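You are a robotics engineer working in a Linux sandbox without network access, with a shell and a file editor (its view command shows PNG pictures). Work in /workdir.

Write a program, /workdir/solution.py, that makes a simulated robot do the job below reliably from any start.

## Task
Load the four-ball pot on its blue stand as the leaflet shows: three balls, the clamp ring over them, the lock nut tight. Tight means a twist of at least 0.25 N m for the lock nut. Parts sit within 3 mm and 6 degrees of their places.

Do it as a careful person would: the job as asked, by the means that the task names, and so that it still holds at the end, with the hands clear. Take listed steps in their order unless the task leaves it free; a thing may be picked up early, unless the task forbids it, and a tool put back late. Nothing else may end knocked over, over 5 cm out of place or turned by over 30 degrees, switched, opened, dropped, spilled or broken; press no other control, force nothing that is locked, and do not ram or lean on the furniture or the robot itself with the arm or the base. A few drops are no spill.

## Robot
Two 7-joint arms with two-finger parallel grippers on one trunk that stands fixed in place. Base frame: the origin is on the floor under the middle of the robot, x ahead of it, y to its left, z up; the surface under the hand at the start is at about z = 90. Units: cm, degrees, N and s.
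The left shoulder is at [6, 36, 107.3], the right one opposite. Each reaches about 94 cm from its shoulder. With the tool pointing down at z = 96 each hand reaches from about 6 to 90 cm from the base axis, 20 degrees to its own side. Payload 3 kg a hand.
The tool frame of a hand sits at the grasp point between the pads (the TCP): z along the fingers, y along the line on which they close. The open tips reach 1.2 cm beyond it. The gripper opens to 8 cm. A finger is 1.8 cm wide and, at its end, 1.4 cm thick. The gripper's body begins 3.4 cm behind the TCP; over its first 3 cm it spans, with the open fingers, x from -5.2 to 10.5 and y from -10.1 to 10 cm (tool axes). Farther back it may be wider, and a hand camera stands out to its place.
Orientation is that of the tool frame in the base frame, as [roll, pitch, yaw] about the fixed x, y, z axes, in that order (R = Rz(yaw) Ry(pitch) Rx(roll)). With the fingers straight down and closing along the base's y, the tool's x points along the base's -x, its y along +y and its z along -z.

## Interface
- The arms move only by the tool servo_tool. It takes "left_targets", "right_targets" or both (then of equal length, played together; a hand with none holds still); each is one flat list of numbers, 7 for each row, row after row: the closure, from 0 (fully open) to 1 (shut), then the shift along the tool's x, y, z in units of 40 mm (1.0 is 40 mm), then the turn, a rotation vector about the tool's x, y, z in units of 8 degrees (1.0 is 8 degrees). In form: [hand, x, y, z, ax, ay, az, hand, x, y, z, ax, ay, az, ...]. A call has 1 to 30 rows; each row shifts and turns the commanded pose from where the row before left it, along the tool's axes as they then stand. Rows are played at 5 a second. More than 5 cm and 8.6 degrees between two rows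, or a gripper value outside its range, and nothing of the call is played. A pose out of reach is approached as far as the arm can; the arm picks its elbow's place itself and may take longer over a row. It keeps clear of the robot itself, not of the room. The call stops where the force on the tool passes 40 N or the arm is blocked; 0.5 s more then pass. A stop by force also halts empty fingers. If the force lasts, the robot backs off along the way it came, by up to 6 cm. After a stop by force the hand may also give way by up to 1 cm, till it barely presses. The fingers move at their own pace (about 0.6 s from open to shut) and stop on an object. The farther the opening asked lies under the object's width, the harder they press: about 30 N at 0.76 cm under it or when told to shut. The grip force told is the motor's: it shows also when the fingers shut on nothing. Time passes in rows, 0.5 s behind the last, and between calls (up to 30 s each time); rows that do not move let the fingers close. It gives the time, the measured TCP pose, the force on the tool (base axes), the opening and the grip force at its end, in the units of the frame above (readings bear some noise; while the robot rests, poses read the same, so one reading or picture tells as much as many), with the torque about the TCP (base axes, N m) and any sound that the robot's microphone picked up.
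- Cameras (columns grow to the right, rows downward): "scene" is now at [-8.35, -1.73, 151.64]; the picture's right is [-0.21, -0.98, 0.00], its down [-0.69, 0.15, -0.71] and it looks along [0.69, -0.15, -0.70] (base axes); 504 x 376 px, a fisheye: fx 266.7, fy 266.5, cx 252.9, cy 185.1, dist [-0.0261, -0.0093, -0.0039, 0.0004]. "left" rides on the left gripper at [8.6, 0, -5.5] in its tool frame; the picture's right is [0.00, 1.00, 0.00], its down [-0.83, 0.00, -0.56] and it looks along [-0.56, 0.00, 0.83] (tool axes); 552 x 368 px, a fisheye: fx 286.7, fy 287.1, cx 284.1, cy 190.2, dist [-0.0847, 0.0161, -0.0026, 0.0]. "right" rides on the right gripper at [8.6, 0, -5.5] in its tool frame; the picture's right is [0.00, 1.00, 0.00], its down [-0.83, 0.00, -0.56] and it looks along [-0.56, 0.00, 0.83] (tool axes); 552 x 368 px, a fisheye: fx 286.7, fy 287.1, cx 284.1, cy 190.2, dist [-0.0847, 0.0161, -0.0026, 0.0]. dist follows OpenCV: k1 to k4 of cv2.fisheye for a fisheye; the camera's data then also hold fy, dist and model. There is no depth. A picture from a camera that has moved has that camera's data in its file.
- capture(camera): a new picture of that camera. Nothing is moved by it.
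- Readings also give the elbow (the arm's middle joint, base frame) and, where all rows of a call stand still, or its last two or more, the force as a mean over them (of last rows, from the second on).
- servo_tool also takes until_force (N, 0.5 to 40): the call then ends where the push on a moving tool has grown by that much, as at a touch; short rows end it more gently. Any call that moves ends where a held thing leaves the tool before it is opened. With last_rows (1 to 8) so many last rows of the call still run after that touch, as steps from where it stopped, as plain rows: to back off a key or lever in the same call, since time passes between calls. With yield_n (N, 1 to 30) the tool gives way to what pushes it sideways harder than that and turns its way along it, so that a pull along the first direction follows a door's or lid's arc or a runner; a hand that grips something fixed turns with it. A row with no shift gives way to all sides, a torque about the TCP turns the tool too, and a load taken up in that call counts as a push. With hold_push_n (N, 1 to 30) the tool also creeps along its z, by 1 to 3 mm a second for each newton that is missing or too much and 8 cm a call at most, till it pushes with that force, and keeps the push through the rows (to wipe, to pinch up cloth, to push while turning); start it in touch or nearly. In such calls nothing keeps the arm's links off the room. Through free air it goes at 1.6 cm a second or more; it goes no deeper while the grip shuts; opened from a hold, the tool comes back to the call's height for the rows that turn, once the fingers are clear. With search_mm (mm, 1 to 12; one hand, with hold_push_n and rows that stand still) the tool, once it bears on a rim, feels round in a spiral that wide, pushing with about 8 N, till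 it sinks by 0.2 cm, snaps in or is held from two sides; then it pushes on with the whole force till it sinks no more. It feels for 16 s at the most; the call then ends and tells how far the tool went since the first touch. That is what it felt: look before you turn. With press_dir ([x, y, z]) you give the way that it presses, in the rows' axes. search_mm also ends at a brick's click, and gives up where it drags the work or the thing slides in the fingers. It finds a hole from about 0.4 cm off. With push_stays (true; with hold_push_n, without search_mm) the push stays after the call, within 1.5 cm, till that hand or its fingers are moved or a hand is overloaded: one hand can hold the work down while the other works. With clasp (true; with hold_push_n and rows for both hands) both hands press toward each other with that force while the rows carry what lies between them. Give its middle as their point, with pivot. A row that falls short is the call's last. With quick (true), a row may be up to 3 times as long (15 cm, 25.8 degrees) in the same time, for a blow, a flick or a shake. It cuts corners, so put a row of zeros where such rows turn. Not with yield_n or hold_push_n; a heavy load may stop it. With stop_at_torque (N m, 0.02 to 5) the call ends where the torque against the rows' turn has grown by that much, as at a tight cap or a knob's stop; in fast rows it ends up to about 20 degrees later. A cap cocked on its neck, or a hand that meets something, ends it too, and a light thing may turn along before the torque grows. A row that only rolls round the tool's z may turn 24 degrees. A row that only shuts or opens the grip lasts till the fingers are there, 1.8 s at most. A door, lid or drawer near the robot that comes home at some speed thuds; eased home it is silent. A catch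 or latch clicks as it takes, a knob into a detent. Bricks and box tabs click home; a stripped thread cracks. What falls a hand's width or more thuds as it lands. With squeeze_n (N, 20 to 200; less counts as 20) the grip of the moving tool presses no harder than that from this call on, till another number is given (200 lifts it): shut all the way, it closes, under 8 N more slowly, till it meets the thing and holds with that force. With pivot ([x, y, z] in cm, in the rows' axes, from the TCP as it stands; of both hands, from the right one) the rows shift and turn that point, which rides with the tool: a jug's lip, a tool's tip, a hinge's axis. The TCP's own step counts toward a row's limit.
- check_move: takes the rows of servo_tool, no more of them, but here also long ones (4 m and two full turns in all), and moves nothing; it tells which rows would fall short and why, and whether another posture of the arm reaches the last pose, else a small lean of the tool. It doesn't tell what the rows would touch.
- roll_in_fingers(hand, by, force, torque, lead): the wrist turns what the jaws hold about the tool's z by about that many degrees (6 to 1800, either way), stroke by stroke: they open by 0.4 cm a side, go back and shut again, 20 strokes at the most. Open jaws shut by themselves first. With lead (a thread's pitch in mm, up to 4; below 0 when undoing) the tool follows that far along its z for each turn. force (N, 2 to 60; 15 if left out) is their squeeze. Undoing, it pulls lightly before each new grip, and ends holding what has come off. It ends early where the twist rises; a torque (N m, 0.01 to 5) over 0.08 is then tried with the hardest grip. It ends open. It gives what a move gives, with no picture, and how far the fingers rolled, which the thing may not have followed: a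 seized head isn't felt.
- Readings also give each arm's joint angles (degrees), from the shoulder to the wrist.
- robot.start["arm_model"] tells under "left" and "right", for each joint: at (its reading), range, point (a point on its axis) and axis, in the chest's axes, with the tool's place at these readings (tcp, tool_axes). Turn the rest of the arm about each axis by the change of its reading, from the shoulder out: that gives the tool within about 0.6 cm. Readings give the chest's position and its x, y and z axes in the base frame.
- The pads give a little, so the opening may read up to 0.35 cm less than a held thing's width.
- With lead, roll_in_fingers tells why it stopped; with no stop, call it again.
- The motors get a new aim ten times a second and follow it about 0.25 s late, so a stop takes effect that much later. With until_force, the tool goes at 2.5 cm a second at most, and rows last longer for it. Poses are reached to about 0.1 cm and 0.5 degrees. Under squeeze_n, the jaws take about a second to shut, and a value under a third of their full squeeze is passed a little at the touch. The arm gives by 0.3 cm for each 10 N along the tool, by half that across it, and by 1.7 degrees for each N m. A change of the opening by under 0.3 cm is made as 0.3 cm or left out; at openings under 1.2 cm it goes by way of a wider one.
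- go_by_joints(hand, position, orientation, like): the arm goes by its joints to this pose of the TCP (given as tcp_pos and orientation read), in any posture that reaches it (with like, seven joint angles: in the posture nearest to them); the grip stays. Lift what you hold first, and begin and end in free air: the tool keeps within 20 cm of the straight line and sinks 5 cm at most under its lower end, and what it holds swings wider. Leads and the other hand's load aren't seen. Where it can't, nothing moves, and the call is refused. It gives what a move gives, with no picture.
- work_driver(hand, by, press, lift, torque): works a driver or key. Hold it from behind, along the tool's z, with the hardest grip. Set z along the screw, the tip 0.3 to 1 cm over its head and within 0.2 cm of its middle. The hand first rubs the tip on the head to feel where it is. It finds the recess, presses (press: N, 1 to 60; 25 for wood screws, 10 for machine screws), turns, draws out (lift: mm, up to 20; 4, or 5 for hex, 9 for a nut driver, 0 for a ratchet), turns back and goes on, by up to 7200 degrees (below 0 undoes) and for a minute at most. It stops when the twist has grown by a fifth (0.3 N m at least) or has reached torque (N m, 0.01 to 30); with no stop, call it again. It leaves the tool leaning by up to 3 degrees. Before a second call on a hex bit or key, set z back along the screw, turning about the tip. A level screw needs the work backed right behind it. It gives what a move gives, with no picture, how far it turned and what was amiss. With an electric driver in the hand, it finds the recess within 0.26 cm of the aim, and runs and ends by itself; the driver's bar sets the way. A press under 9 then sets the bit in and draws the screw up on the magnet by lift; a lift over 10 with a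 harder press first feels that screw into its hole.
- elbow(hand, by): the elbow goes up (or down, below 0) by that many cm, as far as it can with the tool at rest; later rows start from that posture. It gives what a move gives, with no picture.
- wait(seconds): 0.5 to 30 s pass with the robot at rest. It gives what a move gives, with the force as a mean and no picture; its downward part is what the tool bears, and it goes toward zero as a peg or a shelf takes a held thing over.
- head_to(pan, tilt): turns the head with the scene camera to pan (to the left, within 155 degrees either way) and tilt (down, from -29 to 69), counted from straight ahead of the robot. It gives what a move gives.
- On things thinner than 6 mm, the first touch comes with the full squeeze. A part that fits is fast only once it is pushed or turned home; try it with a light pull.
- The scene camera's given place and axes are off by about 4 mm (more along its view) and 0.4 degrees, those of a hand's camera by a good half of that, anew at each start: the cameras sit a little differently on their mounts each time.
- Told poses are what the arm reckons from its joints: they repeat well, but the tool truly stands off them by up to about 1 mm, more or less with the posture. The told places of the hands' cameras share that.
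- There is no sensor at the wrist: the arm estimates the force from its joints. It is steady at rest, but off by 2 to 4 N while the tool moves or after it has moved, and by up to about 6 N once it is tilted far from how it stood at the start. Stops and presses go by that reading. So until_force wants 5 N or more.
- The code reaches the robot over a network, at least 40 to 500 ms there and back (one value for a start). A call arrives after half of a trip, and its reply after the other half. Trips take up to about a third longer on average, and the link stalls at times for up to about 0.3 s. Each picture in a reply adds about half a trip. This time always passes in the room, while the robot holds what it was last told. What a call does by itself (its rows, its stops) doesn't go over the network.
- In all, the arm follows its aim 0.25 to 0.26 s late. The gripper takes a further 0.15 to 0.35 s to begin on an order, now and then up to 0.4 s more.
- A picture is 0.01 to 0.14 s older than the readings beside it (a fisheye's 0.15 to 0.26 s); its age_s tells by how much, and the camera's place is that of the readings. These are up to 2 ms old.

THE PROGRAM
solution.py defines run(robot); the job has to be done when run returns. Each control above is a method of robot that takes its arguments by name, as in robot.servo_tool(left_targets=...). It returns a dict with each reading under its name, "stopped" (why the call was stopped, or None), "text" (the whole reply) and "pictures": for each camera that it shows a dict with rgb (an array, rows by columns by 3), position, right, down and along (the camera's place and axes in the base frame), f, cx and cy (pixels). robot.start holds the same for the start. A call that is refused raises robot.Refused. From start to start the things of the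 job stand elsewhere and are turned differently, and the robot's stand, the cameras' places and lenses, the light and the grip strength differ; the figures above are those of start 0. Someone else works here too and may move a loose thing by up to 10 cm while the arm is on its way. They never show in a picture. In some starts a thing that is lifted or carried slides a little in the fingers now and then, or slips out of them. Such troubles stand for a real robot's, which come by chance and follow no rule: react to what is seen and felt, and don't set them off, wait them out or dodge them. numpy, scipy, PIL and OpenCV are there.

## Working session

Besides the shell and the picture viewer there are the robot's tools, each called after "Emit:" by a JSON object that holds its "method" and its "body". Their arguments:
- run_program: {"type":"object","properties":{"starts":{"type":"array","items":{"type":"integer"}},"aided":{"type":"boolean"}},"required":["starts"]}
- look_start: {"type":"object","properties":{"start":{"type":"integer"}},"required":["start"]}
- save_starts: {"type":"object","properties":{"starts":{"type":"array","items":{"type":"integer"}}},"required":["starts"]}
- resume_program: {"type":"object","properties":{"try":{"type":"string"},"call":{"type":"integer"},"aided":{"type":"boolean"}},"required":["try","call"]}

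Start 0 reads:
time_s: 0.0
left_tcp_pos: [62.82, 24.09, 125.66]
left_orientation: [-179.8, 0.0, 179.9]
left_wrist_force: [0.0, 0.0, 0.0]
left_moment: [0.0, 0.0, 0.0]
left_opening: 7.99
left_grasp_force: 0.1
left_joint angles: [8.1, 4.8, 3.9, 85.2, -0.1, 90.0, 11.9]
left_elbow: [16.69, 33.91, 138.1]
right_tcp_pos: [60.2, -34.41, 123.88]
right_orientation: [180.0, 0.0, 180.0]
right_wrist_force: [0.0, 0.0, 0.0]
right_moment: [0.0, 0.0, 0.0]
right_opening: 7.99
right_grasp_force: 0.0
right_joint angles: [1.6, -3.1, 0.0, 97.5, 0.0, 85.6, 1.7]
right_elbow: [12.51, -35.81, 139.31]
chest position: [0.01, 0.0, 107.31]
chest axes: [[1.0, 0.0, 0.0], [0.0, 1.0, 0.0], [0.0, 0.0, 1.0]]
head pan, tilt: [-12.1, 44.8]
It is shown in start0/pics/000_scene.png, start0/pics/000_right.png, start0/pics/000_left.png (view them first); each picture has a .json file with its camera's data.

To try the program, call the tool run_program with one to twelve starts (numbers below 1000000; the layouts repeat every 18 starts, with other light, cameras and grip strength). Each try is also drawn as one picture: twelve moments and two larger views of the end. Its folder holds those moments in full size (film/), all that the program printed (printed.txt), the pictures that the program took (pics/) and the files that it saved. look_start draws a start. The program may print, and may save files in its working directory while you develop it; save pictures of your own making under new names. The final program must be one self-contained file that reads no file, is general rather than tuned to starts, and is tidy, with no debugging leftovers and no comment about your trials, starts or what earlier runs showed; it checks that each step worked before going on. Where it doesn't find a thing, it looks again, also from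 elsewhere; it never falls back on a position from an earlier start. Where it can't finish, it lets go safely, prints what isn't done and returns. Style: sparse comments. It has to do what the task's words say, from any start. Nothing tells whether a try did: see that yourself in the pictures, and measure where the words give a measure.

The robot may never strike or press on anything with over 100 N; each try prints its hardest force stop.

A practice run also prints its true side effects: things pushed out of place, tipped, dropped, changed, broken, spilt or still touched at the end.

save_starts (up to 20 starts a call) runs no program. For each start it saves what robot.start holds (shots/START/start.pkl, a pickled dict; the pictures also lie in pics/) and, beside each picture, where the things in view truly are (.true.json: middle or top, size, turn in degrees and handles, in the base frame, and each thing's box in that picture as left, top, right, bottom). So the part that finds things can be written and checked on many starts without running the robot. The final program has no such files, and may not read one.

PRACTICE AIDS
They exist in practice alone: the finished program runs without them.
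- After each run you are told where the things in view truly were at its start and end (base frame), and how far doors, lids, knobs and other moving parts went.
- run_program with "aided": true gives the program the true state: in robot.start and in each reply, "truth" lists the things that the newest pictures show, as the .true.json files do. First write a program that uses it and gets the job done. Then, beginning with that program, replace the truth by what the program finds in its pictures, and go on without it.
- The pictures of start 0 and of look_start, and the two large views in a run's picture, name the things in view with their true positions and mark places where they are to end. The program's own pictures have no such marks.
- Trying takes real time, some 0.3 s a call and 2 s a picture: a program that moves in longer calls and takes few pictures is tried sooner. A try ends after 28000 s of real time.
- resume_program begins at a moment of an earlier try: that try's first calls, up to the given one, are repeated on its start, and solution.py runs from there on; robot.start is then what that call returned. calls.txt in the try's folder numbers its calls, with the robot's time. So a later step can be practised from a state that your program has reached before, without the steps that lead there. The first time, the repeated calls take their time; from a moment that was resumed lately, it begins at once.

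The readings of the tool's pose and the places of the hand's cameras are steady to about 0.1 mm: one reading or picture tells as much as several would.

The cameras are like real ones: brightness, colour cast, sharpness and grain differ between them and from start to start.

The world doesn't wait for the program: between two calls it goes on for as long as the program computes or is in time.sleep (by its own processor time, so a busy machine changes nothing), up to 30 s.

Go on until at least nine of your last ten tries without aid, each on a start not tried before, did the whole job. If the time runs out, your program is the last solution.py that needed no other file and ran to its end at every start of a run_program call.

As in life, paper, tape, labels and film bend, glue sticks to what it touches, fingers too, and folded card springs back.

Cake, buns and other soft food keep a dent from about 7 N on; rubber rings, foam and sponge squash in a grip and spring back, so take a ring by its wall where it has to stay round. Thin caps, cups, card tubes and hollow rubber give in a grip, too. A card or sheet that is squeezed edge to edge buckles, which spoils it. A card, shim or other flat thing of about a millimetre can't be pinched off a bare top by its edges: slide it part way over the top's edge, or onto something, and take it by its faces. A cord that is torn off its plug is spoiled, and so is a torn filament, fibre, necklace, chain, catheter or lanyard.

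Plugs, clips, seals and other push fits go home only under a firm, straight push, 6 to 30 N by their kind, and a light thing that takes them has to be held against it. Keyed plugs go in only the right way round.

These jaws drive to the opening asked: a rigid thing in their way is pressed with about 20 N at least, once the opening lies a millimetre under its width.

```bash
cd /workdir; ls -laR . | head -50; cat start0/pics/*.json; nproc; python3 -c "import cv2,scipy,numpy;print(cv2.__version__,scipy.__version__,numpy.__version__)"
```

```text
.:
total 16
drwxr-xr-x  4 agent agent 4096 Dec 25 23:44 .
drwxr-xr-x 22 root  root  4096 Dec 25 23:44 ..
drwxr-xr-x  2 agent agent 4096 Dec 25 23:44 pics
drwxr-xr-x  3 agent agent 4096 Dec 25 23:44 start0

./pics:
total 8
drwxr-xr-x 2 agent agent 4096 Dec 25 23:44 .
drwxr-xr-x 4 agent agent 4096 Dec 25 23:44 ..

./start0:
total 12
drwxr-xr-x 3 agent agent 4096 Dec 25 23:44 .
drwxr-xr-x 4 agent agent 4096 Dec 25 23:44 ..
drwxr-xr-x 2 agent agent 4096 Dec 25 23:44 pics

./start0/pics:
total 816
drwxr-xr-x 2 agent agent   4096 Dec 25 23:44 .
drwxr-xr-x 3 agent agent   4096 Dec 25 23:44 ..
-rw-r--r-- 1 agent agent    268 Jan  1  1970 000_left.json
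-rw-r--r-- 1 agent agent 268352 Jan  1  1970 000_left.png
-rw-r--r-- 1 agent agent    264 Jan  1  1970 000_right.json
-rw-r--r-- 1 agent agent 257173 Jan  1  1970 000_right.png
-rw-r--r-- 1 agent agent    275 Jan  1  1970 000_scene.json
-rw-r--r-- 1 agent agent 283700 Jan  1  1970 000_scene.png
{"position": [54.38, 24.13, 131.03], "right": [0.0014, 1.0, -0.0033], "down": [0.8274, 0.0008, 0.5616], "along": [0.5616, -0.0035, -0.8274], "f": 286.7, "cx": 284.1, "cy": 190.2, "fy": 287.1, "dist": [-0.0847, 0.0161, -0.0026, 0.0], "model": "fisheye", "age_s": 0.193}{"position": [51.58, -34.42, 129.35], "right": [-0.0, 1.0, -0.0001], "down": [0.8272, 0.0, 0.5619], "along": [0.5619, -0.0001, -0.8272], "f": 286.7, "cx": 284.1, "cy": 190.2, "fy": 287.1, "dist": [-0.0847, 0.0161, -0.0026, 0.0], "model": "fisheye", "age_s": 0.151}{"position": [-8.35, -1.73, 151.64], "right": [-0.2102, -0.9777, 0.0], "down": [-0.6891, 0.1481, -0.7094], "along": [0.6936, -0.1491, -0.7048], "f": 266.7, "cx": 252.9, "cy": 185.1, "fy": 266.5, "dist": [-0.0261, -0.0093, -0.0039, 0.0004], "model": "fisheye", "age_s": 0.164}2
4.12.0 1.16.1 2.3.5
```

View /workdir/start0/pics/000_scene.png

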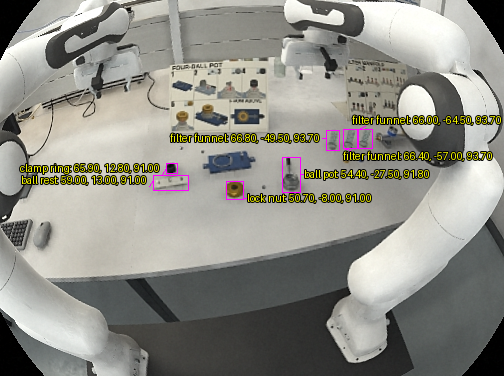

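View /workdir/start0/pics/000_right.png

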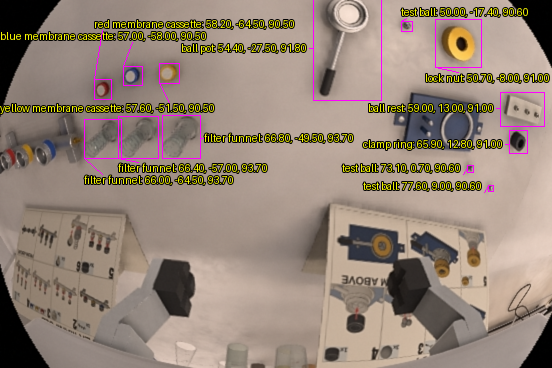

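View /workdir/start0/pics/000_left.png

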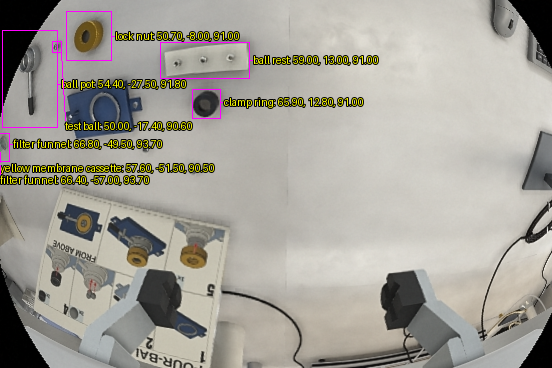

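Emit:
{"method": "save_starts", "body": {"starts": [0,1,2,3,4,5,6,7,8,9,10,11,12,13,14,15,16,17]}}

```text
shots/0: start.pkl, pics/000_scene.true.json, pics/000_right.true.json, pics/000_left.true.json
shots/1: start.pkl, pics/000_scene.true.json, pics/000_right.true.json, pics/000_left.true.json
shots/2: start.pkl, pics/000_scene.true.json, pics/000_right.true.json, pics/000_left.true.json
shots/3: start.pkl, pics/000_scene.true.json, pics/000_right.true.json, pics/000_left.true.json
shots/4: start.pkl, pics/000_scene.true.json, pics/000_right.true.json, pics/000_left.true.json
shots/5: start.pkl, pics/000_scene.true.json, pics/000_right.true.json, pics/000_left.true.json
shots/6: start.pkl, pics/000_scene.true.json, pics/000_right.true.json, pics/000_left.true.json
shots/7: start.pkl, pics/000_scene.true.json, pics/000_right.true.json, pics/000_left.true.json
shots/8: start.pkl, pics/000_scene.true.json, pics/000_right.true.json, pics/000_left.true.json
shots/9: start.pkl, pics/000_scene.true.json, pics/000_right.true.json, pics/000_left.true.json
shots/10: start.pkl, pics/000_scene.true.json, pics/000_right.true.json, pics/000_left.true.json
shots/11: start.pkl, pics/000_scene.true.json, pics/000_right.true.json, pics/000_left.true.json
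shots/12: start.pkl, pics/000_scene.true.json, pics/000_right.true.json, pics/000_left.true.json
shots/13: start.pkl, pics/000_scene.true.json, pics/000_right.true.json, pics/000_left.true.json
shots/14: start.pkl, pics/000_scene.true.json, pics/000_right.true.json, pics/000_left.true.json
shots/15: start.pkl, pics/000_scene.true.json, pics/000_right.true.json, pics/000_left.true.json
shots/16: start.pkl, pics/000_scene.true.json, pics/000_right.true.json, pics/000_left.true.json
shots/17: start.pkl, pics/000_scene.true.json, pics/000_right.true.json, pics/000_left.true.json
```

```bash
cd /workdir; ls shots/0 shots/0/pics; cat shots/0/pics/000_scene.true.json; echo; cat shots/0/pics/000_left.true.json; python3 -c "
import pickle
s=pickle.load(open('shots/0/start.pkl','rb'))
for k,v in s.items():
    if k=='pictures':
        for c,p in v.items(): print(c,{a:(b if a!='rgb' else b.shape) for a,b in p.items()})
    else: print(k,':',v)
"
```

```text
shots/0:
pics
start.pkl

shots/0/pics:
000_left.json
000_left.png
000_left.true.json
000_right.json
000_right.png
000_right.true.json
000_scene.json
000_scene.png
000_scene.true.json
{"time_s": 0.0, "things": [{"name": "ball pot", "centre": [54.4, -27.5, 91.8], "size": [15.3, 5.6, 3.6], "yaw": -13.0, "tilt": 0, "foot_top_z": [90.0, 93.6], "box": [282, 157, 300, 192]}, {"name": "test ball", "centre": [77.6, 9.0, 90.6], "size": [1.3, 1.3, 1.3], "yaw": 80.0, "tilt": 0, "foot_top_z": [90.0, 91.3]}, {"name": "test ball", "centre": [73.1, 0.7, 90.6], "size": [1.3, 1.3, 1.3], "yaw": 94.0, "tilt": 0, "foot_top_z": [90.0, 91.3]}, {"name": "test ball", "centre": [50.0, -17.4, 90.6], "size": [1.3, 1.3, 1.3], "yaw": -1.0, "tilt": 0, "foot_top_z": [90.0, 91.3]}, {"name": "clamp ring", "centre": [65.9, 12.8, 91.0], "size": [3.6, 3.6, 2.1],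 "yaw": 10.0, "tilt": 0, "foot_top_z": [90.0, 92.1], "box": [166, 163, 177, 173]}, {"name": "lock nut", "centre": [50.7, -8.0, 91.0], "size": [5.6, 5.6, 2.1], "yaw": 78.0, "tilt": 0, "foot_top_z": [90.0, 92.1], "box": [226, 181, 243, 199]}, {"name": "filter funnel", "centre": [66.8, -49.5, 93.7], "size": [3.7, 3.7, 7.5], "yaw": -90.0, "tilt": 0, "foot_top_z": [90.0, 97.5], "box": [326, 130, 339, 150]}, {"name": "ball rest", "centre": [59.0, 13.0, 91.0], "size": [12.5, 4.0, 2.0], "yaw": -90.0, "tilt": 0, "foot_top_z": [90.0, 92.0], "box": [153, 175, 188, 190]}, {"name": "yellow membrane cassette", "centre": [57.6, -51.5, 90.5], "size": [2.5, 2.5, 1.1], "yaw": -90.0, "tilt": 0, "foot_top_z": [90.0, 91.1]}, {"name": "filter funnel", "centre": [66.4, -57.0, 93.7], "size": [3.7, 3.7, 7.5], "yaw": -90.0, "tilt": 0, "foot_top_z": [90.0, 97.5], "box": [343, 129, 357, 148]}, {"name": "blue membrane cassette", "centre": [57.0, -58.0, 90.5], "size": [2.5, 2.5, 1.1], "yaw": -90.0, "tilt": 0, "foot_top_z": [90.0, 91.1]}, {"name": "filter funnel", "centre": [66.0, -64.5, 93.7], "size": [3.7, 3.7, 7.5], "yaw": -90.0, "tilt": 0, "foot_top_z": [90.0, 97.5], "box": [358, 129, 372, 148]}, {"name": "red membrane cassette", "centre": [58.2, -64.5, 90.5], "size": [2.5, 2.5, 1.1], "yaw": -90.0, "tilt": 0, "foot_top_z": [90.0, 91.1]}]}
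{"time_s": 0.0, "things": [{"name": "ball pot", "centre": [54.4, -27.5, 91.8], "size": [15.3, 5.6, 3.6], "yaw": -13.0, "tilt": 0, "foot_top_z": [90.0, 93.6], "box": [2, 30, 57, 127]}, {"name": "test ball", "centre": [77.6, 9.0, 90.6], "size": [1.3, 1.3, 1.3], "yaw": 80.0, "tilt": 0, "foot_top_z": [90.0, 91.3]}, {"name": "test ball", "centre": [73.1, 0.7, 90.6], "size": [1.3, 1.3, 1.3], "yaw": 94.0, "tilt": 0, "foot_top_z": [90.0, 91.3]}, {"name": "test ball", "centre": [50.0, -17.4, 90.6], "size": [1.3, 1.3, 1.3], "yaw": -1.0, "tilt": 0, "foot_top_z": [90.0, 91.3], "box": [52, 41, 61, 52]}, {"name": "clamp ring", "centre": [65.9, 12.8, 91.0], "size": [3.6, 3.6, 2.1], "yaw": 10.0, "tilt": 0, "foot_top_z": [90.0, 92.1], "box": [192, 89, 220, 118]}, {"name": "lock nut", "centre": [50.7, -8.0, 91.0], "size": [5.6, 5.6, 2.1], "yaw": 78.0, "tilt": 0, "foot_top_z": [90.0, 92.1], "box": [66, 11, 111, 60]}, {"name": "filter funnel", "centre": [66.8, -49.5, 93.7], "size": [3.7, 3.7, 7.5], "yaw": -90.0, "tilt": 0, "foot_top_z": [90.0, 97.5], "box": [-12, 133, 9, 161]}, {"name": "ball rest", "centre": [59.0, 13.0, 91.0], "size": [12.5, 4.0, 2.0], "yaw": -90.0, "tilt": 0, "foot_top_z": [90.0, 92.0], "box": [160, 42, 249, 78]}, {"name": "yellow membrane cassette", "centre": [57.6, -51.5, 90.5], "size": [2.5, 2.5, 1.1], "yaw": -90.0, "tilt": 0, "foot_top_z": [90.0, 91.1], "box": [-6, 108, -2, 118]}, {"name": "filter funnel", "centre": [66.4, -57.0, 93.7], "size": [3.7, 3.7, 7.5], "yaw": -90.0, "tilt": 0, "foot_top_z": [90.0, 97.5], "box": [-11, 136, -1, 155]}, {"name": "blue membrane cassette", "centre": [57.0, -58.0, 90.5], "size": [2.5, 2.5, 1.1], "yaw": -90.0, "tilt": 0, "foot_top_z": [90.0, 91.1]}, {"name": "filter funnel", "centre": [66.0, -64.5, 93.7], "size": [3.7, 3.7, 7.5], "yaw":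 -90.0, "tilt": 0, "foot_top_z": [90.0, 97.5]}, {"name": "red membrane cassette", "centre": [58.2, -64.5, 90.5], "size": [2.5, 2.5, 1.1], "yaw": -90.0, "tilt": 0, "foot_top_z": [90.0, 91.1]}]}stopped : None
text : time_s: 0.0
left_tcp_pos: [62.82, 24.09, 125.66]
left_orientation: [-179.8, 0.0, 179.9]
left_wrist_force: [0.0, 0.0, 0.0]
left_moment: [0.0, 0.0, 0.0]
left_opening: 7.99
left_grasp_force: 0.1
left_joint angles: [8.1, 4.8, 3.9, 85.2, -0.1, 90.0, 11.9]
left_elbow: [16.69, 33.91, 138.1]
right_tcp_pos: [60.2, -34.41, 123.88]
right_orientation: [180.0, 0.0, 180.0]
right_wrist_force: [0.0, 0.0, 0.0]
right_moment: [0.0, 0.0, 0.0]
right_opening: 7.99
right_grasp_force: 0.0
right_joint angles: [1.6, -3.1, 0.0, 97.5, 0.0, 85.6, 1.7]
right_elbow: [12.51, -35.81, 139.31]
chest position: [0.01, 0.0, 107.31]
chest axes: [[1.0, 0.0, 0.0], [0.0, 1.0, 0.0], [0.0, 0.0, 1.0]]
head pan, tilt: [-12.1, 44.8]
time_s : 0.0
left_tcp_pos : [62.82, 24.09, 125.66]
left_orientation : [-179.8, 0.0, 179.9]
left_wrist_force : [0.0, 0.0, 0.0]
left_moment : [0.0, 0.0, 0.0]
left_opening : 7.99
left_grasp_force : 0.1
left_joint angles : [8.1, 4.8, 3.9, 85.2, -0.1, 90.0, 11.9]
left_elbow : [16.69, 33.91, 138.1]
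right_tcp_pos : [60.2, -34.41, 123.88]
right_orientation : [180.0, 0.0, 180.0]
right_wrist_force : [0.0, 0.0, 0.0]
right_moment : [0.0, 0.0, 0.0]
right_opening : 7.99
right_grasp_force : 0.0
right_joint angles : [1.6, -3.1, 0.0, 97.5, 0.0, 85.6, 1.7]
right_elbow : [12.51, -35.81, 139.31]
chest position : [0.01, 0.0, 107.31]
chest axes : [[1.0, 0.0, 0.0], [0.0, 1.0, 0.0], [0.0, 0.0, 1.0]]
head pan, tilt : [-12.1, 44.8]
scene {'position': array([ -8.35,  -1.73, 151.64]), 'right': array([-0.2102, -0.9777,  0.    ]), 'down': array([-0.6891,  0.1481, -0.7094]), 'along': array([ 0.6936, -0.1491, -0.7048]), 'f': 266.7, 'cx': 252.9, 'cy': 185.1, 'fy': 266.5, 'dist': array([-0.0261, -0.0093, -0.0039,  0.0004]), 'model': 'fisheye', 'age_s': 0.164, 'rgb': (376, 504, 3)}
right {'position': array([ 51.58, -34.42, 129.35]), 'right': array([-0.e+00,  1.e+00, -1.e-04]), 'down': array([0.8272, 0.    , 0.5619]), 'along': array([ 5.619e-01, -1.000e-04, -8.272e-01]), 'f': 286.7, 'cx': 284.1, 'cy': 190.2, 'fy': 287.1, 'dist': array([-0.0847,  0.0161, -0.0026,  0.    ]), 'model': 'fisheye', 'age_s': 0.151, 'rgb': (368, 552, 3)}
left {'position': array([ 54.38,  24.13, 131.03]), 'right': array([ 0.0014,  1.    , -0.0033]), 'down': array([8.274e-01, 8.000e-04, 5.616e-01]), 'along': array([ 0.5616, -0.0035, -0.8274]), 'f': 286.7, 'cx': 284.1, 'cy': 190.2, 'fy': 287.1, 'dist': array([-0.0847,  0.0161, -0.0026,  0.    ]), 'model': 'fisheye', 'age_s': 0.193, 'rgb': (368, 552, 3)}
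arm_model : {'left': {'at': [8.11, 4.82, 3.89, 85.18, -0.14, 90.01, 11.9], 'range': [[-164.0, 164.0], [-99.0, 99.0], [-164.0, 164.0], [6.0, 174.0], [-164.0, 164.0], [-33.0, 179.0], [-209.0, 119.0]], 'point': [[6.0, 36.0, 0.0], [6.0, 36.0, 0.0], [8.63, 35.63, 31.49], [16.67, 33.91, 30.8], [54.24, 25.99, 39.06], [54.24, 25.99, 39.06], [62.84, 24.13, 28.36]], 'axis': [[0.0, 0.0, -1.0], [0.1411, 0.99, 0.0], [-0.0831, 0.0118, -0.9965], [0.2076, 0.9782, -0.0057], [-0.9782, 0.2076, -0.0003], [0.2076, 0.9782, -0.0033], [0.0006, 0.0032, 1.0]], 'slides': [False, False, False, False, False, False, False], 'tcp': [62.83, 24.09, 18.36], 'tool_axes': [[-1.0, 0.0014, 0.0005], [0.0014, 1.0, -0.0032], [-0.0006, -0.0032, -1.0]]}, 'right': {'at': [1.64, -3.11, 0.03, 97.51, 0.01, 85.61, 1.68], 'range': [[-164.0, 164.0], [-99.0, 99.0], [-164.0, 164.0], [6.0, 174.0], [-164.0, 164.0], [-33.0, 179.0], [-209.0, 119.0]], 'point': [[6.0, -36.0, 0.0], [6.0, -36.0, 0.0], [4.29, -36.05, 31.55], [12.52, -35.81, 32.0], [51.42, -34.67, 37.28], [51.42, -34.67, 37.28], [60.22, -34.41, 26.58]], 'axis': [[0.0, 0.0, 1.0], [-0.0287, 0.9996, 0.0], [-0.0542, -0.0016, 0.9985], [-0.0293, 0.9996, 0.0], [0.9966, 0.0292, -0.0767], [-0.0293, 0.9996, 0.0001], [-0.0001, 0.0001, -1.0]], 'slides': [False, False, False, False, False, False, False], 'tcp': [60.22, -34.41, 16.58], 'tool_axes': [[-1.0, 0.0, 0.0001], [0.0, 1.0, 0.0001], [-0.0001, 0.0001, -1.0]]}}
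```

```bash
cd /workdir; mkdir -p v; python3 -c "
from PIL import Image
im=Image.open('shots/0/pics/000_scene.png'); im.crop((140,45,320,215)).resize((1260,1190),Image.LANCZOS).save('v/a.png')
ims=[Image.open(f'shots/{i}/pics/000_scene.png') for i in range(18)]
for k in range(2):
    W=Image.new('RGB',(504*3,376*3))
    for i in range(9): W.paste(ims[k*9+i],((i%3)*504,(i//3)*376))
    W.save(f'v/sc{k}.png')
"
```

```text
(no output)
```

View /workdir/v/a.png

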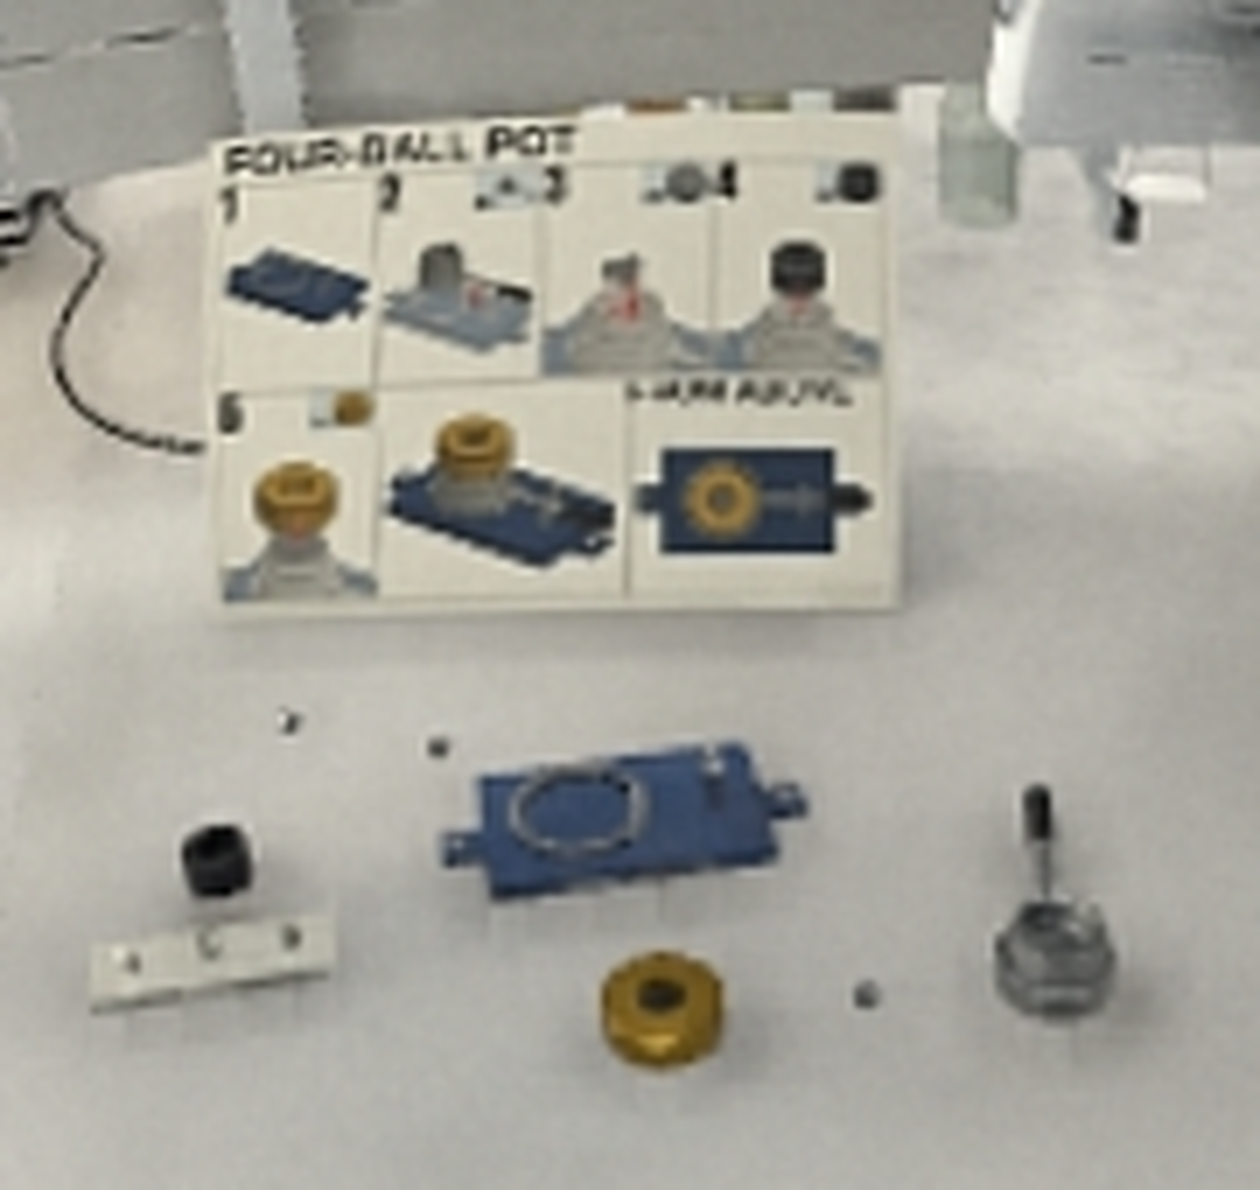

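View /workdir/v/sc0.png

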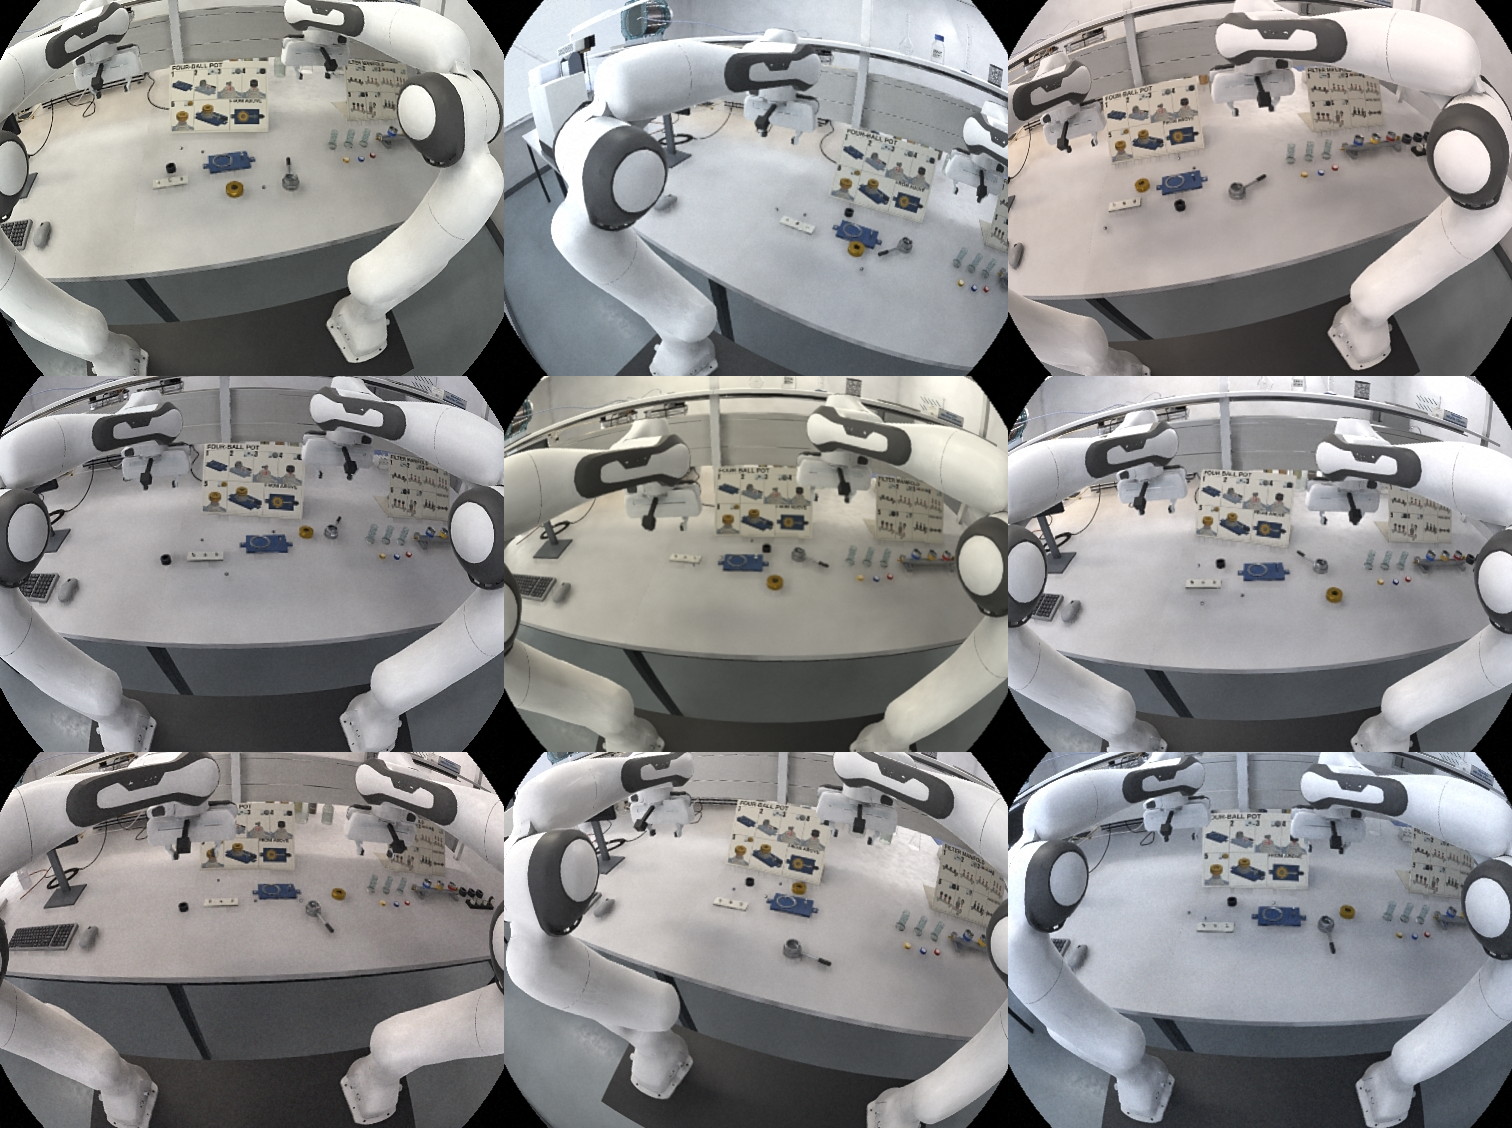

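View /workdir/v/sc1.png

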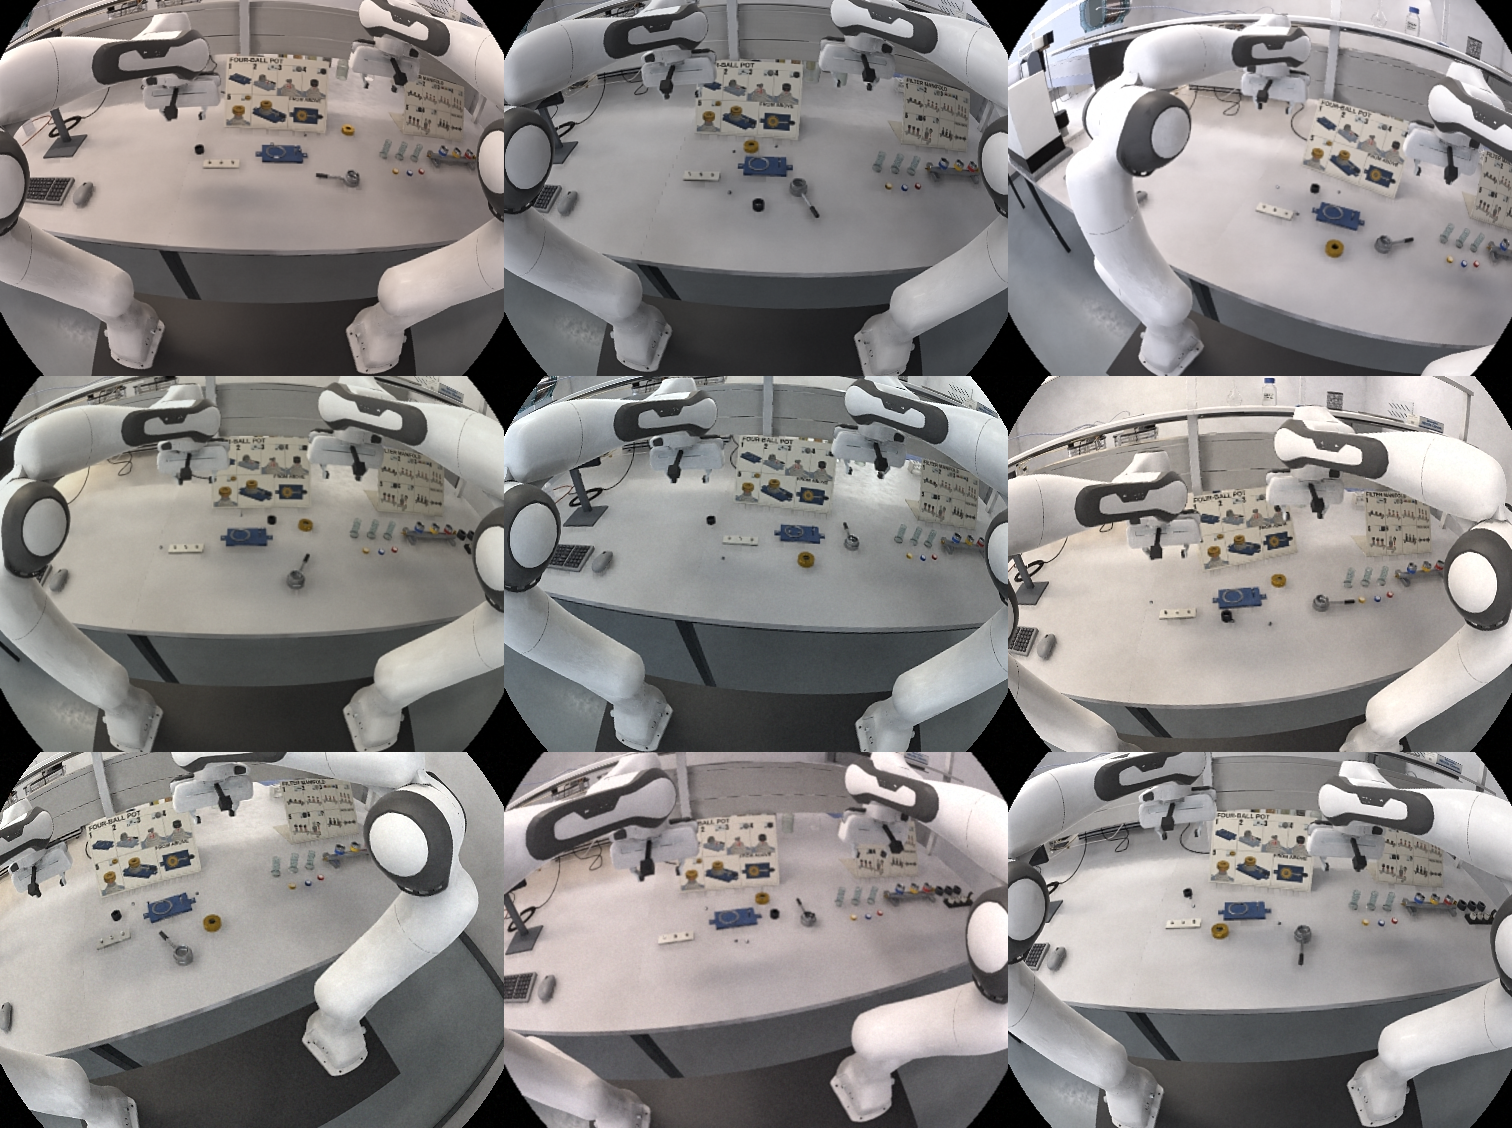

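```bash
cd /workdir; python3 -c "
import json,pickle
for i in range(18):
    d={}
    for c in ['scene','left','right']:
        for t in json.load(open(f'shots/{i}/pics/000_{c}.true.json'))['things']:
            if 'filter' in t['name'] or 'membr' in t['name']: continue
            d[(t['name'],tuple(t['centre']))]=t
    s=pickle.load(open(f'shots/{i}/start.pkl','rb'))
    print(i,s['left_tcp_pos'],s['right_tcp_pos'],s['chest position'],s['head pan, tilt'])
    for k in sorted(d): t=d[k]; print('   ',t['name'],t['centre'],t['size'],t['yaw'],t['foot_top_z'],{a:b for a,b in t.items() if a not in ('name','centre','size','yaw','foot_top_z','box','tilt')})
"
```

```text
0 [62.82, 24.09, 125.66] [60.2, -34.41, 123.88] [0.01, 0.0, 107.31] [-12.1, 44.8]
    ball pot [54.4, -27.5, 91.8] [15.3, 5.6, 3.6] -13.0 [90.0, 93.6] {}
    ball rest [59.0, 13.0, 91.0] [12.5, 4.0, 2.0] -90.0 [90.0, 92.0] {}
    clamp ring [65.9, 12.8, 91.0] [3.6, 3.6, 2.1] 10.0 [90.0, 92.1] {}
    lock nut [50.7, -8.0, 91.0] [5.6, 5.6, 2.1] 78.0 [90.0, 92.1] {}
    test ball [50.0, -17.4, 90.6] [1.3, 1.3, 1.3] -1.0 [90.0, 91.3] {}
    test ball [73.1, 0.7, 90.6] [1.3, 1.3, 1.3] 94.0 [90.0, 91.3] {}
    test ball [77.6, 9.0, 90.6] [1.3, 1.3, 1.3] 80.0 [90.0, 91.3] {}
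1 [51.64, 33.61, 125.63] [64.07, -24.01, 119.15] [0.0, 0.0, 107.31] [31.2, 33.1]
    ball pot [63.0, -8.0, 91.8] [15.3, 5.6, 3.6] 134.0 [90.0, 93.6] {}
    ball rest [59.0, 28.0, 91.0] [12.5, 4.0, 2.0] -90.0 [90.0, 92.0] {}
    clamp ring [74.9, 12.9, 91.0] [3.6, 3.6, 2.1] -88.0 [90.0, 92.1] {}
    four-ball pot leaflet [92.7, 3.4, 103.3] [42.0, 19.3, 26.5] -87.0 [90.0, 116.5] {}
    lock nut [57.1, 5.4, 91.0] [5.6, 5.6, 2.1] 175.0 [90.0, 92.1] {}
    test ball [49.8, 1.4, 90.6] [1.3, 1.3, 1.3] -173.0 [90.0, 91.3] {}
    test ball [63.2, 38.4, 90.6] [1.3, 1.3, 1.3] -127.0 [90.0, 91.3] {}
    test ball [65.7, 27.8, 90.6] [1.3, 1.3, 1.3] 37.0 [90.0, 91.3] {}
2 [57.21, 33.06, 118.18] [50.87, -16.72, 122.04] [-0.01, -0.01, 107.31] [-15.2, 42.7]
    ball pot [56.6, -15.8, 91.8] [15.3, 5.6, 3.6] -64.0 [90.0, 93.6] {}
    ball rest [59.0, 28.0, 91.0] [12.5, 4.0, 2.0] -90.0 [90.0, 92.0] {}
    clamp ring [53.3, 7.7, 91.0] [3.6, 3.6, 2.1] -133.0 [90.0, 92.1] {}
    four-ball pot leaflet [94.8, 16.9, 103.3] [42.0, 19.3, 26.5] -92.0 [90.0, 116.5] {}
    lock nut [67.1, 21.6, 91.0] [5.6, 5.6, 2.1] -161.0 [90.0, 92.1] {}
    test ball [49.6, 34.5, 90.6] [1.3, 1.3, 1.3] -43.0 [90.0, 91.3] {}
    test ball [71.9, 1.6, 90.6] [1.3, 1.3, 1.3] -86.0 [90.0, 91.3] {}
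    test ball [80.0, 7.3, 90.6] [1.3, 1.3, 1.3] -90.0 [90.0, 91.3] {}
3 [60.51, 23.98, 118.11] [58.12, -25.98, 121.56] [-0.02, 0.02, 107.28] [-1.9, 43.9]
    ball pot [74.5, -36.5, 91.8] [15.3, 5.6, 3.6] -33.0 [90.0, 93.6] {}
    ball rest [59.0, 13.0, 91.0] [12.5, 4.0, 2.0] -90.0 [90.0, 92.0] {}
    clamp ring [57.4, 26.7, 91.0] [3.6, 3.6, 2.1] 32.0 [90.0, 92.1] {}
    lock nut [70.9, -23.9, 91.0] [5.6, 5.6, 2.1] -68.0 [90.0, 92.1] {}
    test ball [50.5, 5.4, 90.6] [1.3, 1.3, 1.3] 103.0 [90.0, 91.3] {}
    test ball [68.0, 15.1, 90.6] [1.3, 1.3, 1.3] 110.0 [90.0, 91.3] {}
    test ball [72.0, -11.5, 90.6] [1.3, 1.3, 1.3] -48.0 [90.0, 91.3] {}
4 [49.79, 25.06, 118.53] [58.45, -18.71, 123.26] [0.01, 0.0, 107.29] [1.7, 38.2]
    ball pot [71.9, -18.3, 91.8] [15.3, 5.6, 3.6] -121.0 [90.0, 93.6] {}
    ball rest [71.7, 29.5, 91.0] [12.5, 4.0, 2.0] -96.0 [90.0, 92.0] {}
    clamp ring [78.7, -1.9, 91.0] [3.6, 3.6, 2.1] -128.0 [90.0, 92.1] {}
    lock nut [59.1, -4.6, 91.0] [5.6, 5.6, 2.1] 45.0 [90.0, 92.1] {}
    test ball [67.8, 25.4, 90.6] [1.3, 1.3, 1.3] -96.0 [89.9, 91.3] {}
    test ball [72.8, 15.4, 90.6] [1.3, 1.3, 1.3] -27.0 [90.0, 91.3] {}
5 [56.14, 27.52, 121.53] [53.12, -23.64, 118.54] [0.0, -0.0, 107.29] [-1.5, 37.3]
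    ball pot [70.1, -21.6, 91.8] [15.3, 5.6, 3.6] 37.0 [90.0, 93.6] {}
    ball rest [59.0, 18.0, 91.0] [12.5, 4.0, 2.0] -90.0 [90.0, 92.0] {}
    clamp ring [69.6, 12.7, 91.0] [3.6, 3.6, 2.1] 90.0 [90.0, 92.1] {}
    lock nut [51.6, -26.3, 91.0] [5.6, 5.6, 2.1] 167.0 [90.0, 92.1] {}
    test ball [49.7, 17.2, 90.6] [1.3, 1.3, 1.3] 54.0 [90.0, 91.3] {}
    test ball [53.2, 4.2, 90.6] [1.3, 1.3, 1.3] -76.0 [90.0, 91.3] {}
    test ball [69.3, 21.3, 90.6] [1.3, 1.3, 1.3] -171.0 [90.0, 91.3] {}
6 [47.32, 10.84, 123.04] [49.52, -35.41, 122.66] [-0.01, -0.01, 107.3] [-2.5, 45.5]
    ball pot [58.4, -26.8, 91.8] [15.3, 5.6, 3.6] -159.0 [90.0, 93.6] {}
    ball rest [69.0, 8.0, 91.0] [12.5, 4.0, 2.0] -90.0 [90.0, 92.0] {}
    clamp ring [66.7, 21.9, 91.0] [3.6, 3.6, 2.1] 78.0 [90.0, 92.1] {}
    lock nut [72.5, -37.7, 91.0] [5.6, 5.6, 2.1] -152.0 [90.0, 92.1] {}
7 [49.46, 48.02, 122.15] [55.89, -3.19, 125.04] [-0.0, 0.01, 107.31] [16.9, 46.9]
    ball pot [42.9, 2.6, 91.8] [15.3, 5.6, 3.6] -101.0 [90.0, 93.6] {}
    ball rest [59.0, 33.0, 91.0] [12.5, 4.0, 2.0] -90.0 [90.0, 92.0] {}
    clamp ring [73.4, 30.5, 91.0] [3.6, 3.6, 2.1] -55.0 [90.0, 92.1] {}
    lock nut [75.1, 11.1, 91.0] [5.6, 5.6, 2.1] -174.0 [90.0, 92.1] {}
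    test ball [66.8, 22.1, 90.6] [1.3, 1.3, 1.3] -129.0 [90.0, 91.3] {}
    test ball [67.5, 35.1, 90.6] [1.3, 1.3, 1.3] -39.0 [90.0, 91.3] {}
8 [62.49, 27.23, 120.18] [57.44, -15.05, 118.72] [-0.0, 0.0, 107.31] [1.7, 46.7]
    ball pot [50.8, -19.3, 91.8] [15.3, 5.6, 3.6] -176.0 [90.0, 93.6] {}
    ball rest [54.0, 18.0, 91.0] [12.5, 4.0, 2.0] -90.0 [90.0, 92.0] {}
    clamp ring [67.1, 13.8, 91.0] [3.6, 3.6, 2.1] -65.0 [90.0, 92.1] {}
    four-ball pot leaflet [86.3, 6.1, 103.3] [42.0, 19.3, 26.5] -91.0 [90.0, 116.5] {}
    lock nut [62.9, -28.1, 91.0] [5.6, 5.6, 2.1] 7.0 [90.0, 92.1] {}
    test ball [58.2, 22.4, 90.6] [1.3, 1.3, 1.3] 28.0 [90.0, 91.3] {}
    test ball [61.3, 29.0, 90.6] [1.3, 1.3, 1.3] 40.0 [90.0, 91.3] {}
    test ball [67.2, -1.4, 90.6] [1.3, 1.3, 1.3] 163.0 [90.0, 91.3] {}
9 [50.03, 19.85, 115.89] [53.98, -32.78, 125.2] [-0.02, -0.02, 107.29] [1.6, 46.0]
    ball pot [52.6, -26.5, 91.8] [15.3, 5.6, 3.6] 82.0 [90.0, 93.6] {}
    ball rest [59.0, 13.0, 91.0] [12.5, 4.0, 2.0] -90.0 [90.0, 92.0] {}
    clamp ring [66.6, 22.1, 91.0] [3.6, 3.6, 2.1] 172.0 [90.0, 92.1] {}
    lock nut [82.0, -37.6, 91.0] [5.6, 5.6, 2.1] -3.0 [90.0, 92.1] {}
    test ball [69.1, -4.7, 91.8] [1.3, 1.3, 1.3] 52.0 [91.2, 92.5] {}
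    test ball [77.2, -18.4, 90.6] [1.3, 1.3, 1.3] -88.0 [90.0, 91.3] {}
10 [54.83, 24.6, 120.85] [56.21, -21.46, 124.6] [0.0, 0.0, 107.3] [3.1, 46.2]
    ball pot [45.1, -10.9, 91.8] [15.3, 5.6, 3.6] -156.0 [90.0, 93.6] {}
    ball rest [54.0, 23.0, 91.0] [12.5, 4.0, 2.0] -90.0 [90.0, 92.0] {}
    clamp ring [42.1, 3.2, 91.0] [3.6, 3.6, 2.1] 93.0 [90.0, 92.1] {}
    four-ball pot leaflet [87.5, 9.7, 103.3] [42.0, 19.3, 26.5] -94.0 [90.0, 116.5] {}
    lock nut [70.2, 7.3, 91.0] [5.6, 5.6, 2.1] -75.0 [90.0, 92.1] {}
    test ball [47.0, 12.4, 90.6] [1.3, 1.3, 1.3] -145.0 [90.0, 91.3] {}
    test ball [67.5, 13.5, 90.6] [1.3, 1.3, 1.3] -58.0 [90.0, 91.3] {}
    test ball [71.4, -2.0, 90.6] [1.3, 1.3, 1.3] 36.0 [89.8, 91.5] {}
11 [63.19, 27.89, 123.54] [49.07, -19.52, 121.54] [-0.01, 0.01, 107.32] [22.3, 37.9]
    ball pot [53.7, -19.2, 91.8] [15.3, 5.6, 3.6] -62.0 [90.0, 93.6] {}
    ball rest [54.0, 23.0, 91.0] [12.5, 4.0, 2.0] -90.0 [90.0, 92.0] {}
    clamp ring [71.0, 13.0, 91.0] [3.6, 3.6, 2.1] 111.0 [90.0, 92.1] {}
    lock nut [44.9, 0.5, 91.0] [5.6, 5.6, 2.1] -41.0 [90.0, 92.1] {}
    test ball [55.8, 15.4, 90.6] [1.3, 1.3, 1.3] -46.0 [90.0, 91.3] {}
    test ball [67.0, 26.5, 90.6] [1.3, 1.3, 1.3] -55.0 [90.0, 91.3] {}
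    test ball [73.1, 3.8, 90.6] [1.3, 1.3, 1.3] 97.0 [90.0, 91.3] {}
12 [58.97, 15.87, 117.44] [52.88, -24.24, 122.37] [0.0, 0.01, 107.29] [-0.2, 45.4]
    ball pot [48.0, -15.6, 91.8] [15.3, 5.6, 3.6] -27.0 [90.0, 93.6] {}
    ball rest [59.0, 23.0, 91.0] [12.5, 4.0, 2.0] -90.0 [90.0, 92.0] {}
    clamp ring [74.6, -7.9, 91.0] [3.6, 3.6, 2.1] -39.0 [90.0, 92.1] {}
    four-ball pot leaflet [94.0, -4.1, 103.3] [42.0, 19.3, 26.5] -88.0 [90.0, 116.5] {}
    lock nut [71.4, -20.7, 91.0] [5.6, 5.6, 2.1] 174.0 [90.0, 92.1] {}
    test ball [60.0, 32.8, 90.6] [1.3, 1.3, 1.3] -107.0 [90.0, 91.3] {}
    test ball [68.4, -4.2, 91.8] [1.3, 1.3, 1.3] -79.0 [91.2, 92.5] {}
    test ball [78.6, 4.1, 90.6] [1.3, 1.3, 1.3] -133.0 [90.0, 91.3] {}
13 [54.98, 25.1, 119.68] [56.88, -22.45, 123.91] [0.01, 0.01, 107.29] [4.9, 44.7]
    ball pot [70.7, -27.2, 91.8] [15.3, 5.6, 3.6] 3.0 [90.0, 93.6] {}
    ball rest [64.0, 13.0, 91.0] [12.5, 4.0, 2.0] -90.0 [90.0, 92.0] {}
    clamp ring [74.9, 26.3, 91.0] [3.6, 3.6, 2.1] 8.0 [90.0, 92.1] {}
    lock nut [55.8, -9.8, 91.0] [5.6, 5.6, 2.1] 119.0 [90.0, 92.1] {}
    test ball [54.4, 17.6, 90.6] [1.3, 1.3, 1.3] -49.0 [90.0, 91.3] {}
    test ball [68.8, -7.9, 91.8] [1.3, 1.3, 1.3] 63.0 [91.2, 92.5] {}
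    test ball [69.0, -4.4, 91.8] [1.3, 1.3, 1.3] 171.0 [91.2, 92.5] {}
14 [52.44, 16.14, 115.17] [53.27, -20.9, 124.31] [-0.01, 0.01, 107.3] [-7.5, 34.8]
    ball pot [52.2, -35.2, 91.8] [15.3, 5.6, 3.6] -95.0 [90.0, 93.6] {}
    ball rest [54.0, 18.0, 91.0] [12.5, 4.0, 2.0] -90.0 [90.0, 92.0] {}
    clamp ring [51.2, 1.6, 91.0] [3.6, 3.6, 2.1] -94.0 [90.0, 92.1] {}
    lock nut [67.1, -18.3, 91.0] [5.6, 5.6, 2.1] 14.0 [90.0, 92.1] {}
    test ball [46.6, -11.8, 90.6] [1.3, 1.3, 1.3] -50.0 [90.0, 91.3] {}
    test ball [49.3, -0.3, 90.6] [1.3, 1.3, 1.3] -80.0 [89.8, 91.5] {}
    test ball [60.3, 28.6, 90.6] [1.3, 1.3, 1.3] -179.0 [90.0, 91.3] {}
15 [57.1, 29.7, 115.86] [53.04, -20.52, 122.83] [0.0, 0.0, 107.29] [-23.7, 50.1]
    ball pot [42.2, -1.2, 91.8] [15.3, 5.6, 3.6] 22.0 [90.0, 93.6] {}
    ball rest [54.0, 18.0, 91.0] [12.5, 4.0, 2.0] -90.0 [90.0, 92.0] {}
    clamp ring [64.4, 16.0, 91.0] [3.6, 3.6, 2.1] -166.0 [90.0, 92.1] {}
    four-ball pot leaflet [86.5, 0.9, 103.3] [42.0, 19.3, 26.5] -95.0 [90.0, 116.5] {}
    lock nut [46.3, -14.6, 91.0] [5.6, 5.6, 2.1] 18.0 [90.0, 92.1] {}
    test ball [62.5, -14.1, 90.6] [1.3, 1.3, 1.3] -148.0 [90.0, 91.3] {}
    test ball [65.8, 3.7, 90.6] [1.3, 1.3, 1.3] -141.0 [90.0, 91.3] {}
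    test ball [68.2, 9.2, 90.6] [1.3, 1.3, 1.3] -131.0 [90.0, 91.3] {}
16 [47.4, 10.35, 122.4] [46.47, -43.11, 123.56] [-0.02, -0.01, 107.3] [-10.8, 44.7]
    ball pot [63.5, -33.3, 91.8] [15.3, 5.6, 3.6] 1.0 [90.0, 93.6] {}
    ball rest [59.0, 13.0, 91.0] [12.5, 4.0, 2.0] -90.0 [90.0, 92.0] {}
    clamp ring [64.1, -22.3, 91.0] [3.6, 3.6, 2.1] 31.0 [90.0, 92.1] {}
    lock nut [74.2, -19.9, 91.0] [5.6, 5.6, 2.1] 143.0 [90.0, 92.1] {}
    test ball [52.6, -10.5, 90.6] [1.3, 1.3, 1.3] 126.0 [90.0, 91.3] {}
    test ball [53.6, -7.0, 90.6] [1.3, 1.3, 1.3] 84.0 [90.0, 91.3] {}
17 [56.64, 17.72, 124.89] [49.89, -24.6, 117.65] [0.01, 0.0, 107.3] [-2.9, 45.2]
    ball pot [46.6, -16.0, 91.8] [15.3, 5.6, 3.6] 168.0 [90.0, 93.6] {}
    ball rest [59.0, 23.0, 91.0] [12.5, 4.0, 2.0] -90.0 [90.0, 92.0] {}
    clamp ring [76.9, 24.3, 91.0] [3.6, 3.6, 2.1] -94.0 [90.0, 92.1] {}
    lock nut [54.4, 9.8, 91.0] [5.6, 5.6, 2.1] -28.0 [90.0, 92.1] {}
    test ball [57.8, -10.0, 90.6] [1.3, 1.3, 1.3] -163.0 [90.0, 91.3] {}
    test ball [68.7, 20.8, 90.6] [1.3, 1.3, 1.3] 2.0 [90.0, 91.3] {}
    test ball [74.0, 22.8, 90.6] [1.3, 1.3, 1.3] 131.0 [90.0, 91.3] {}
```

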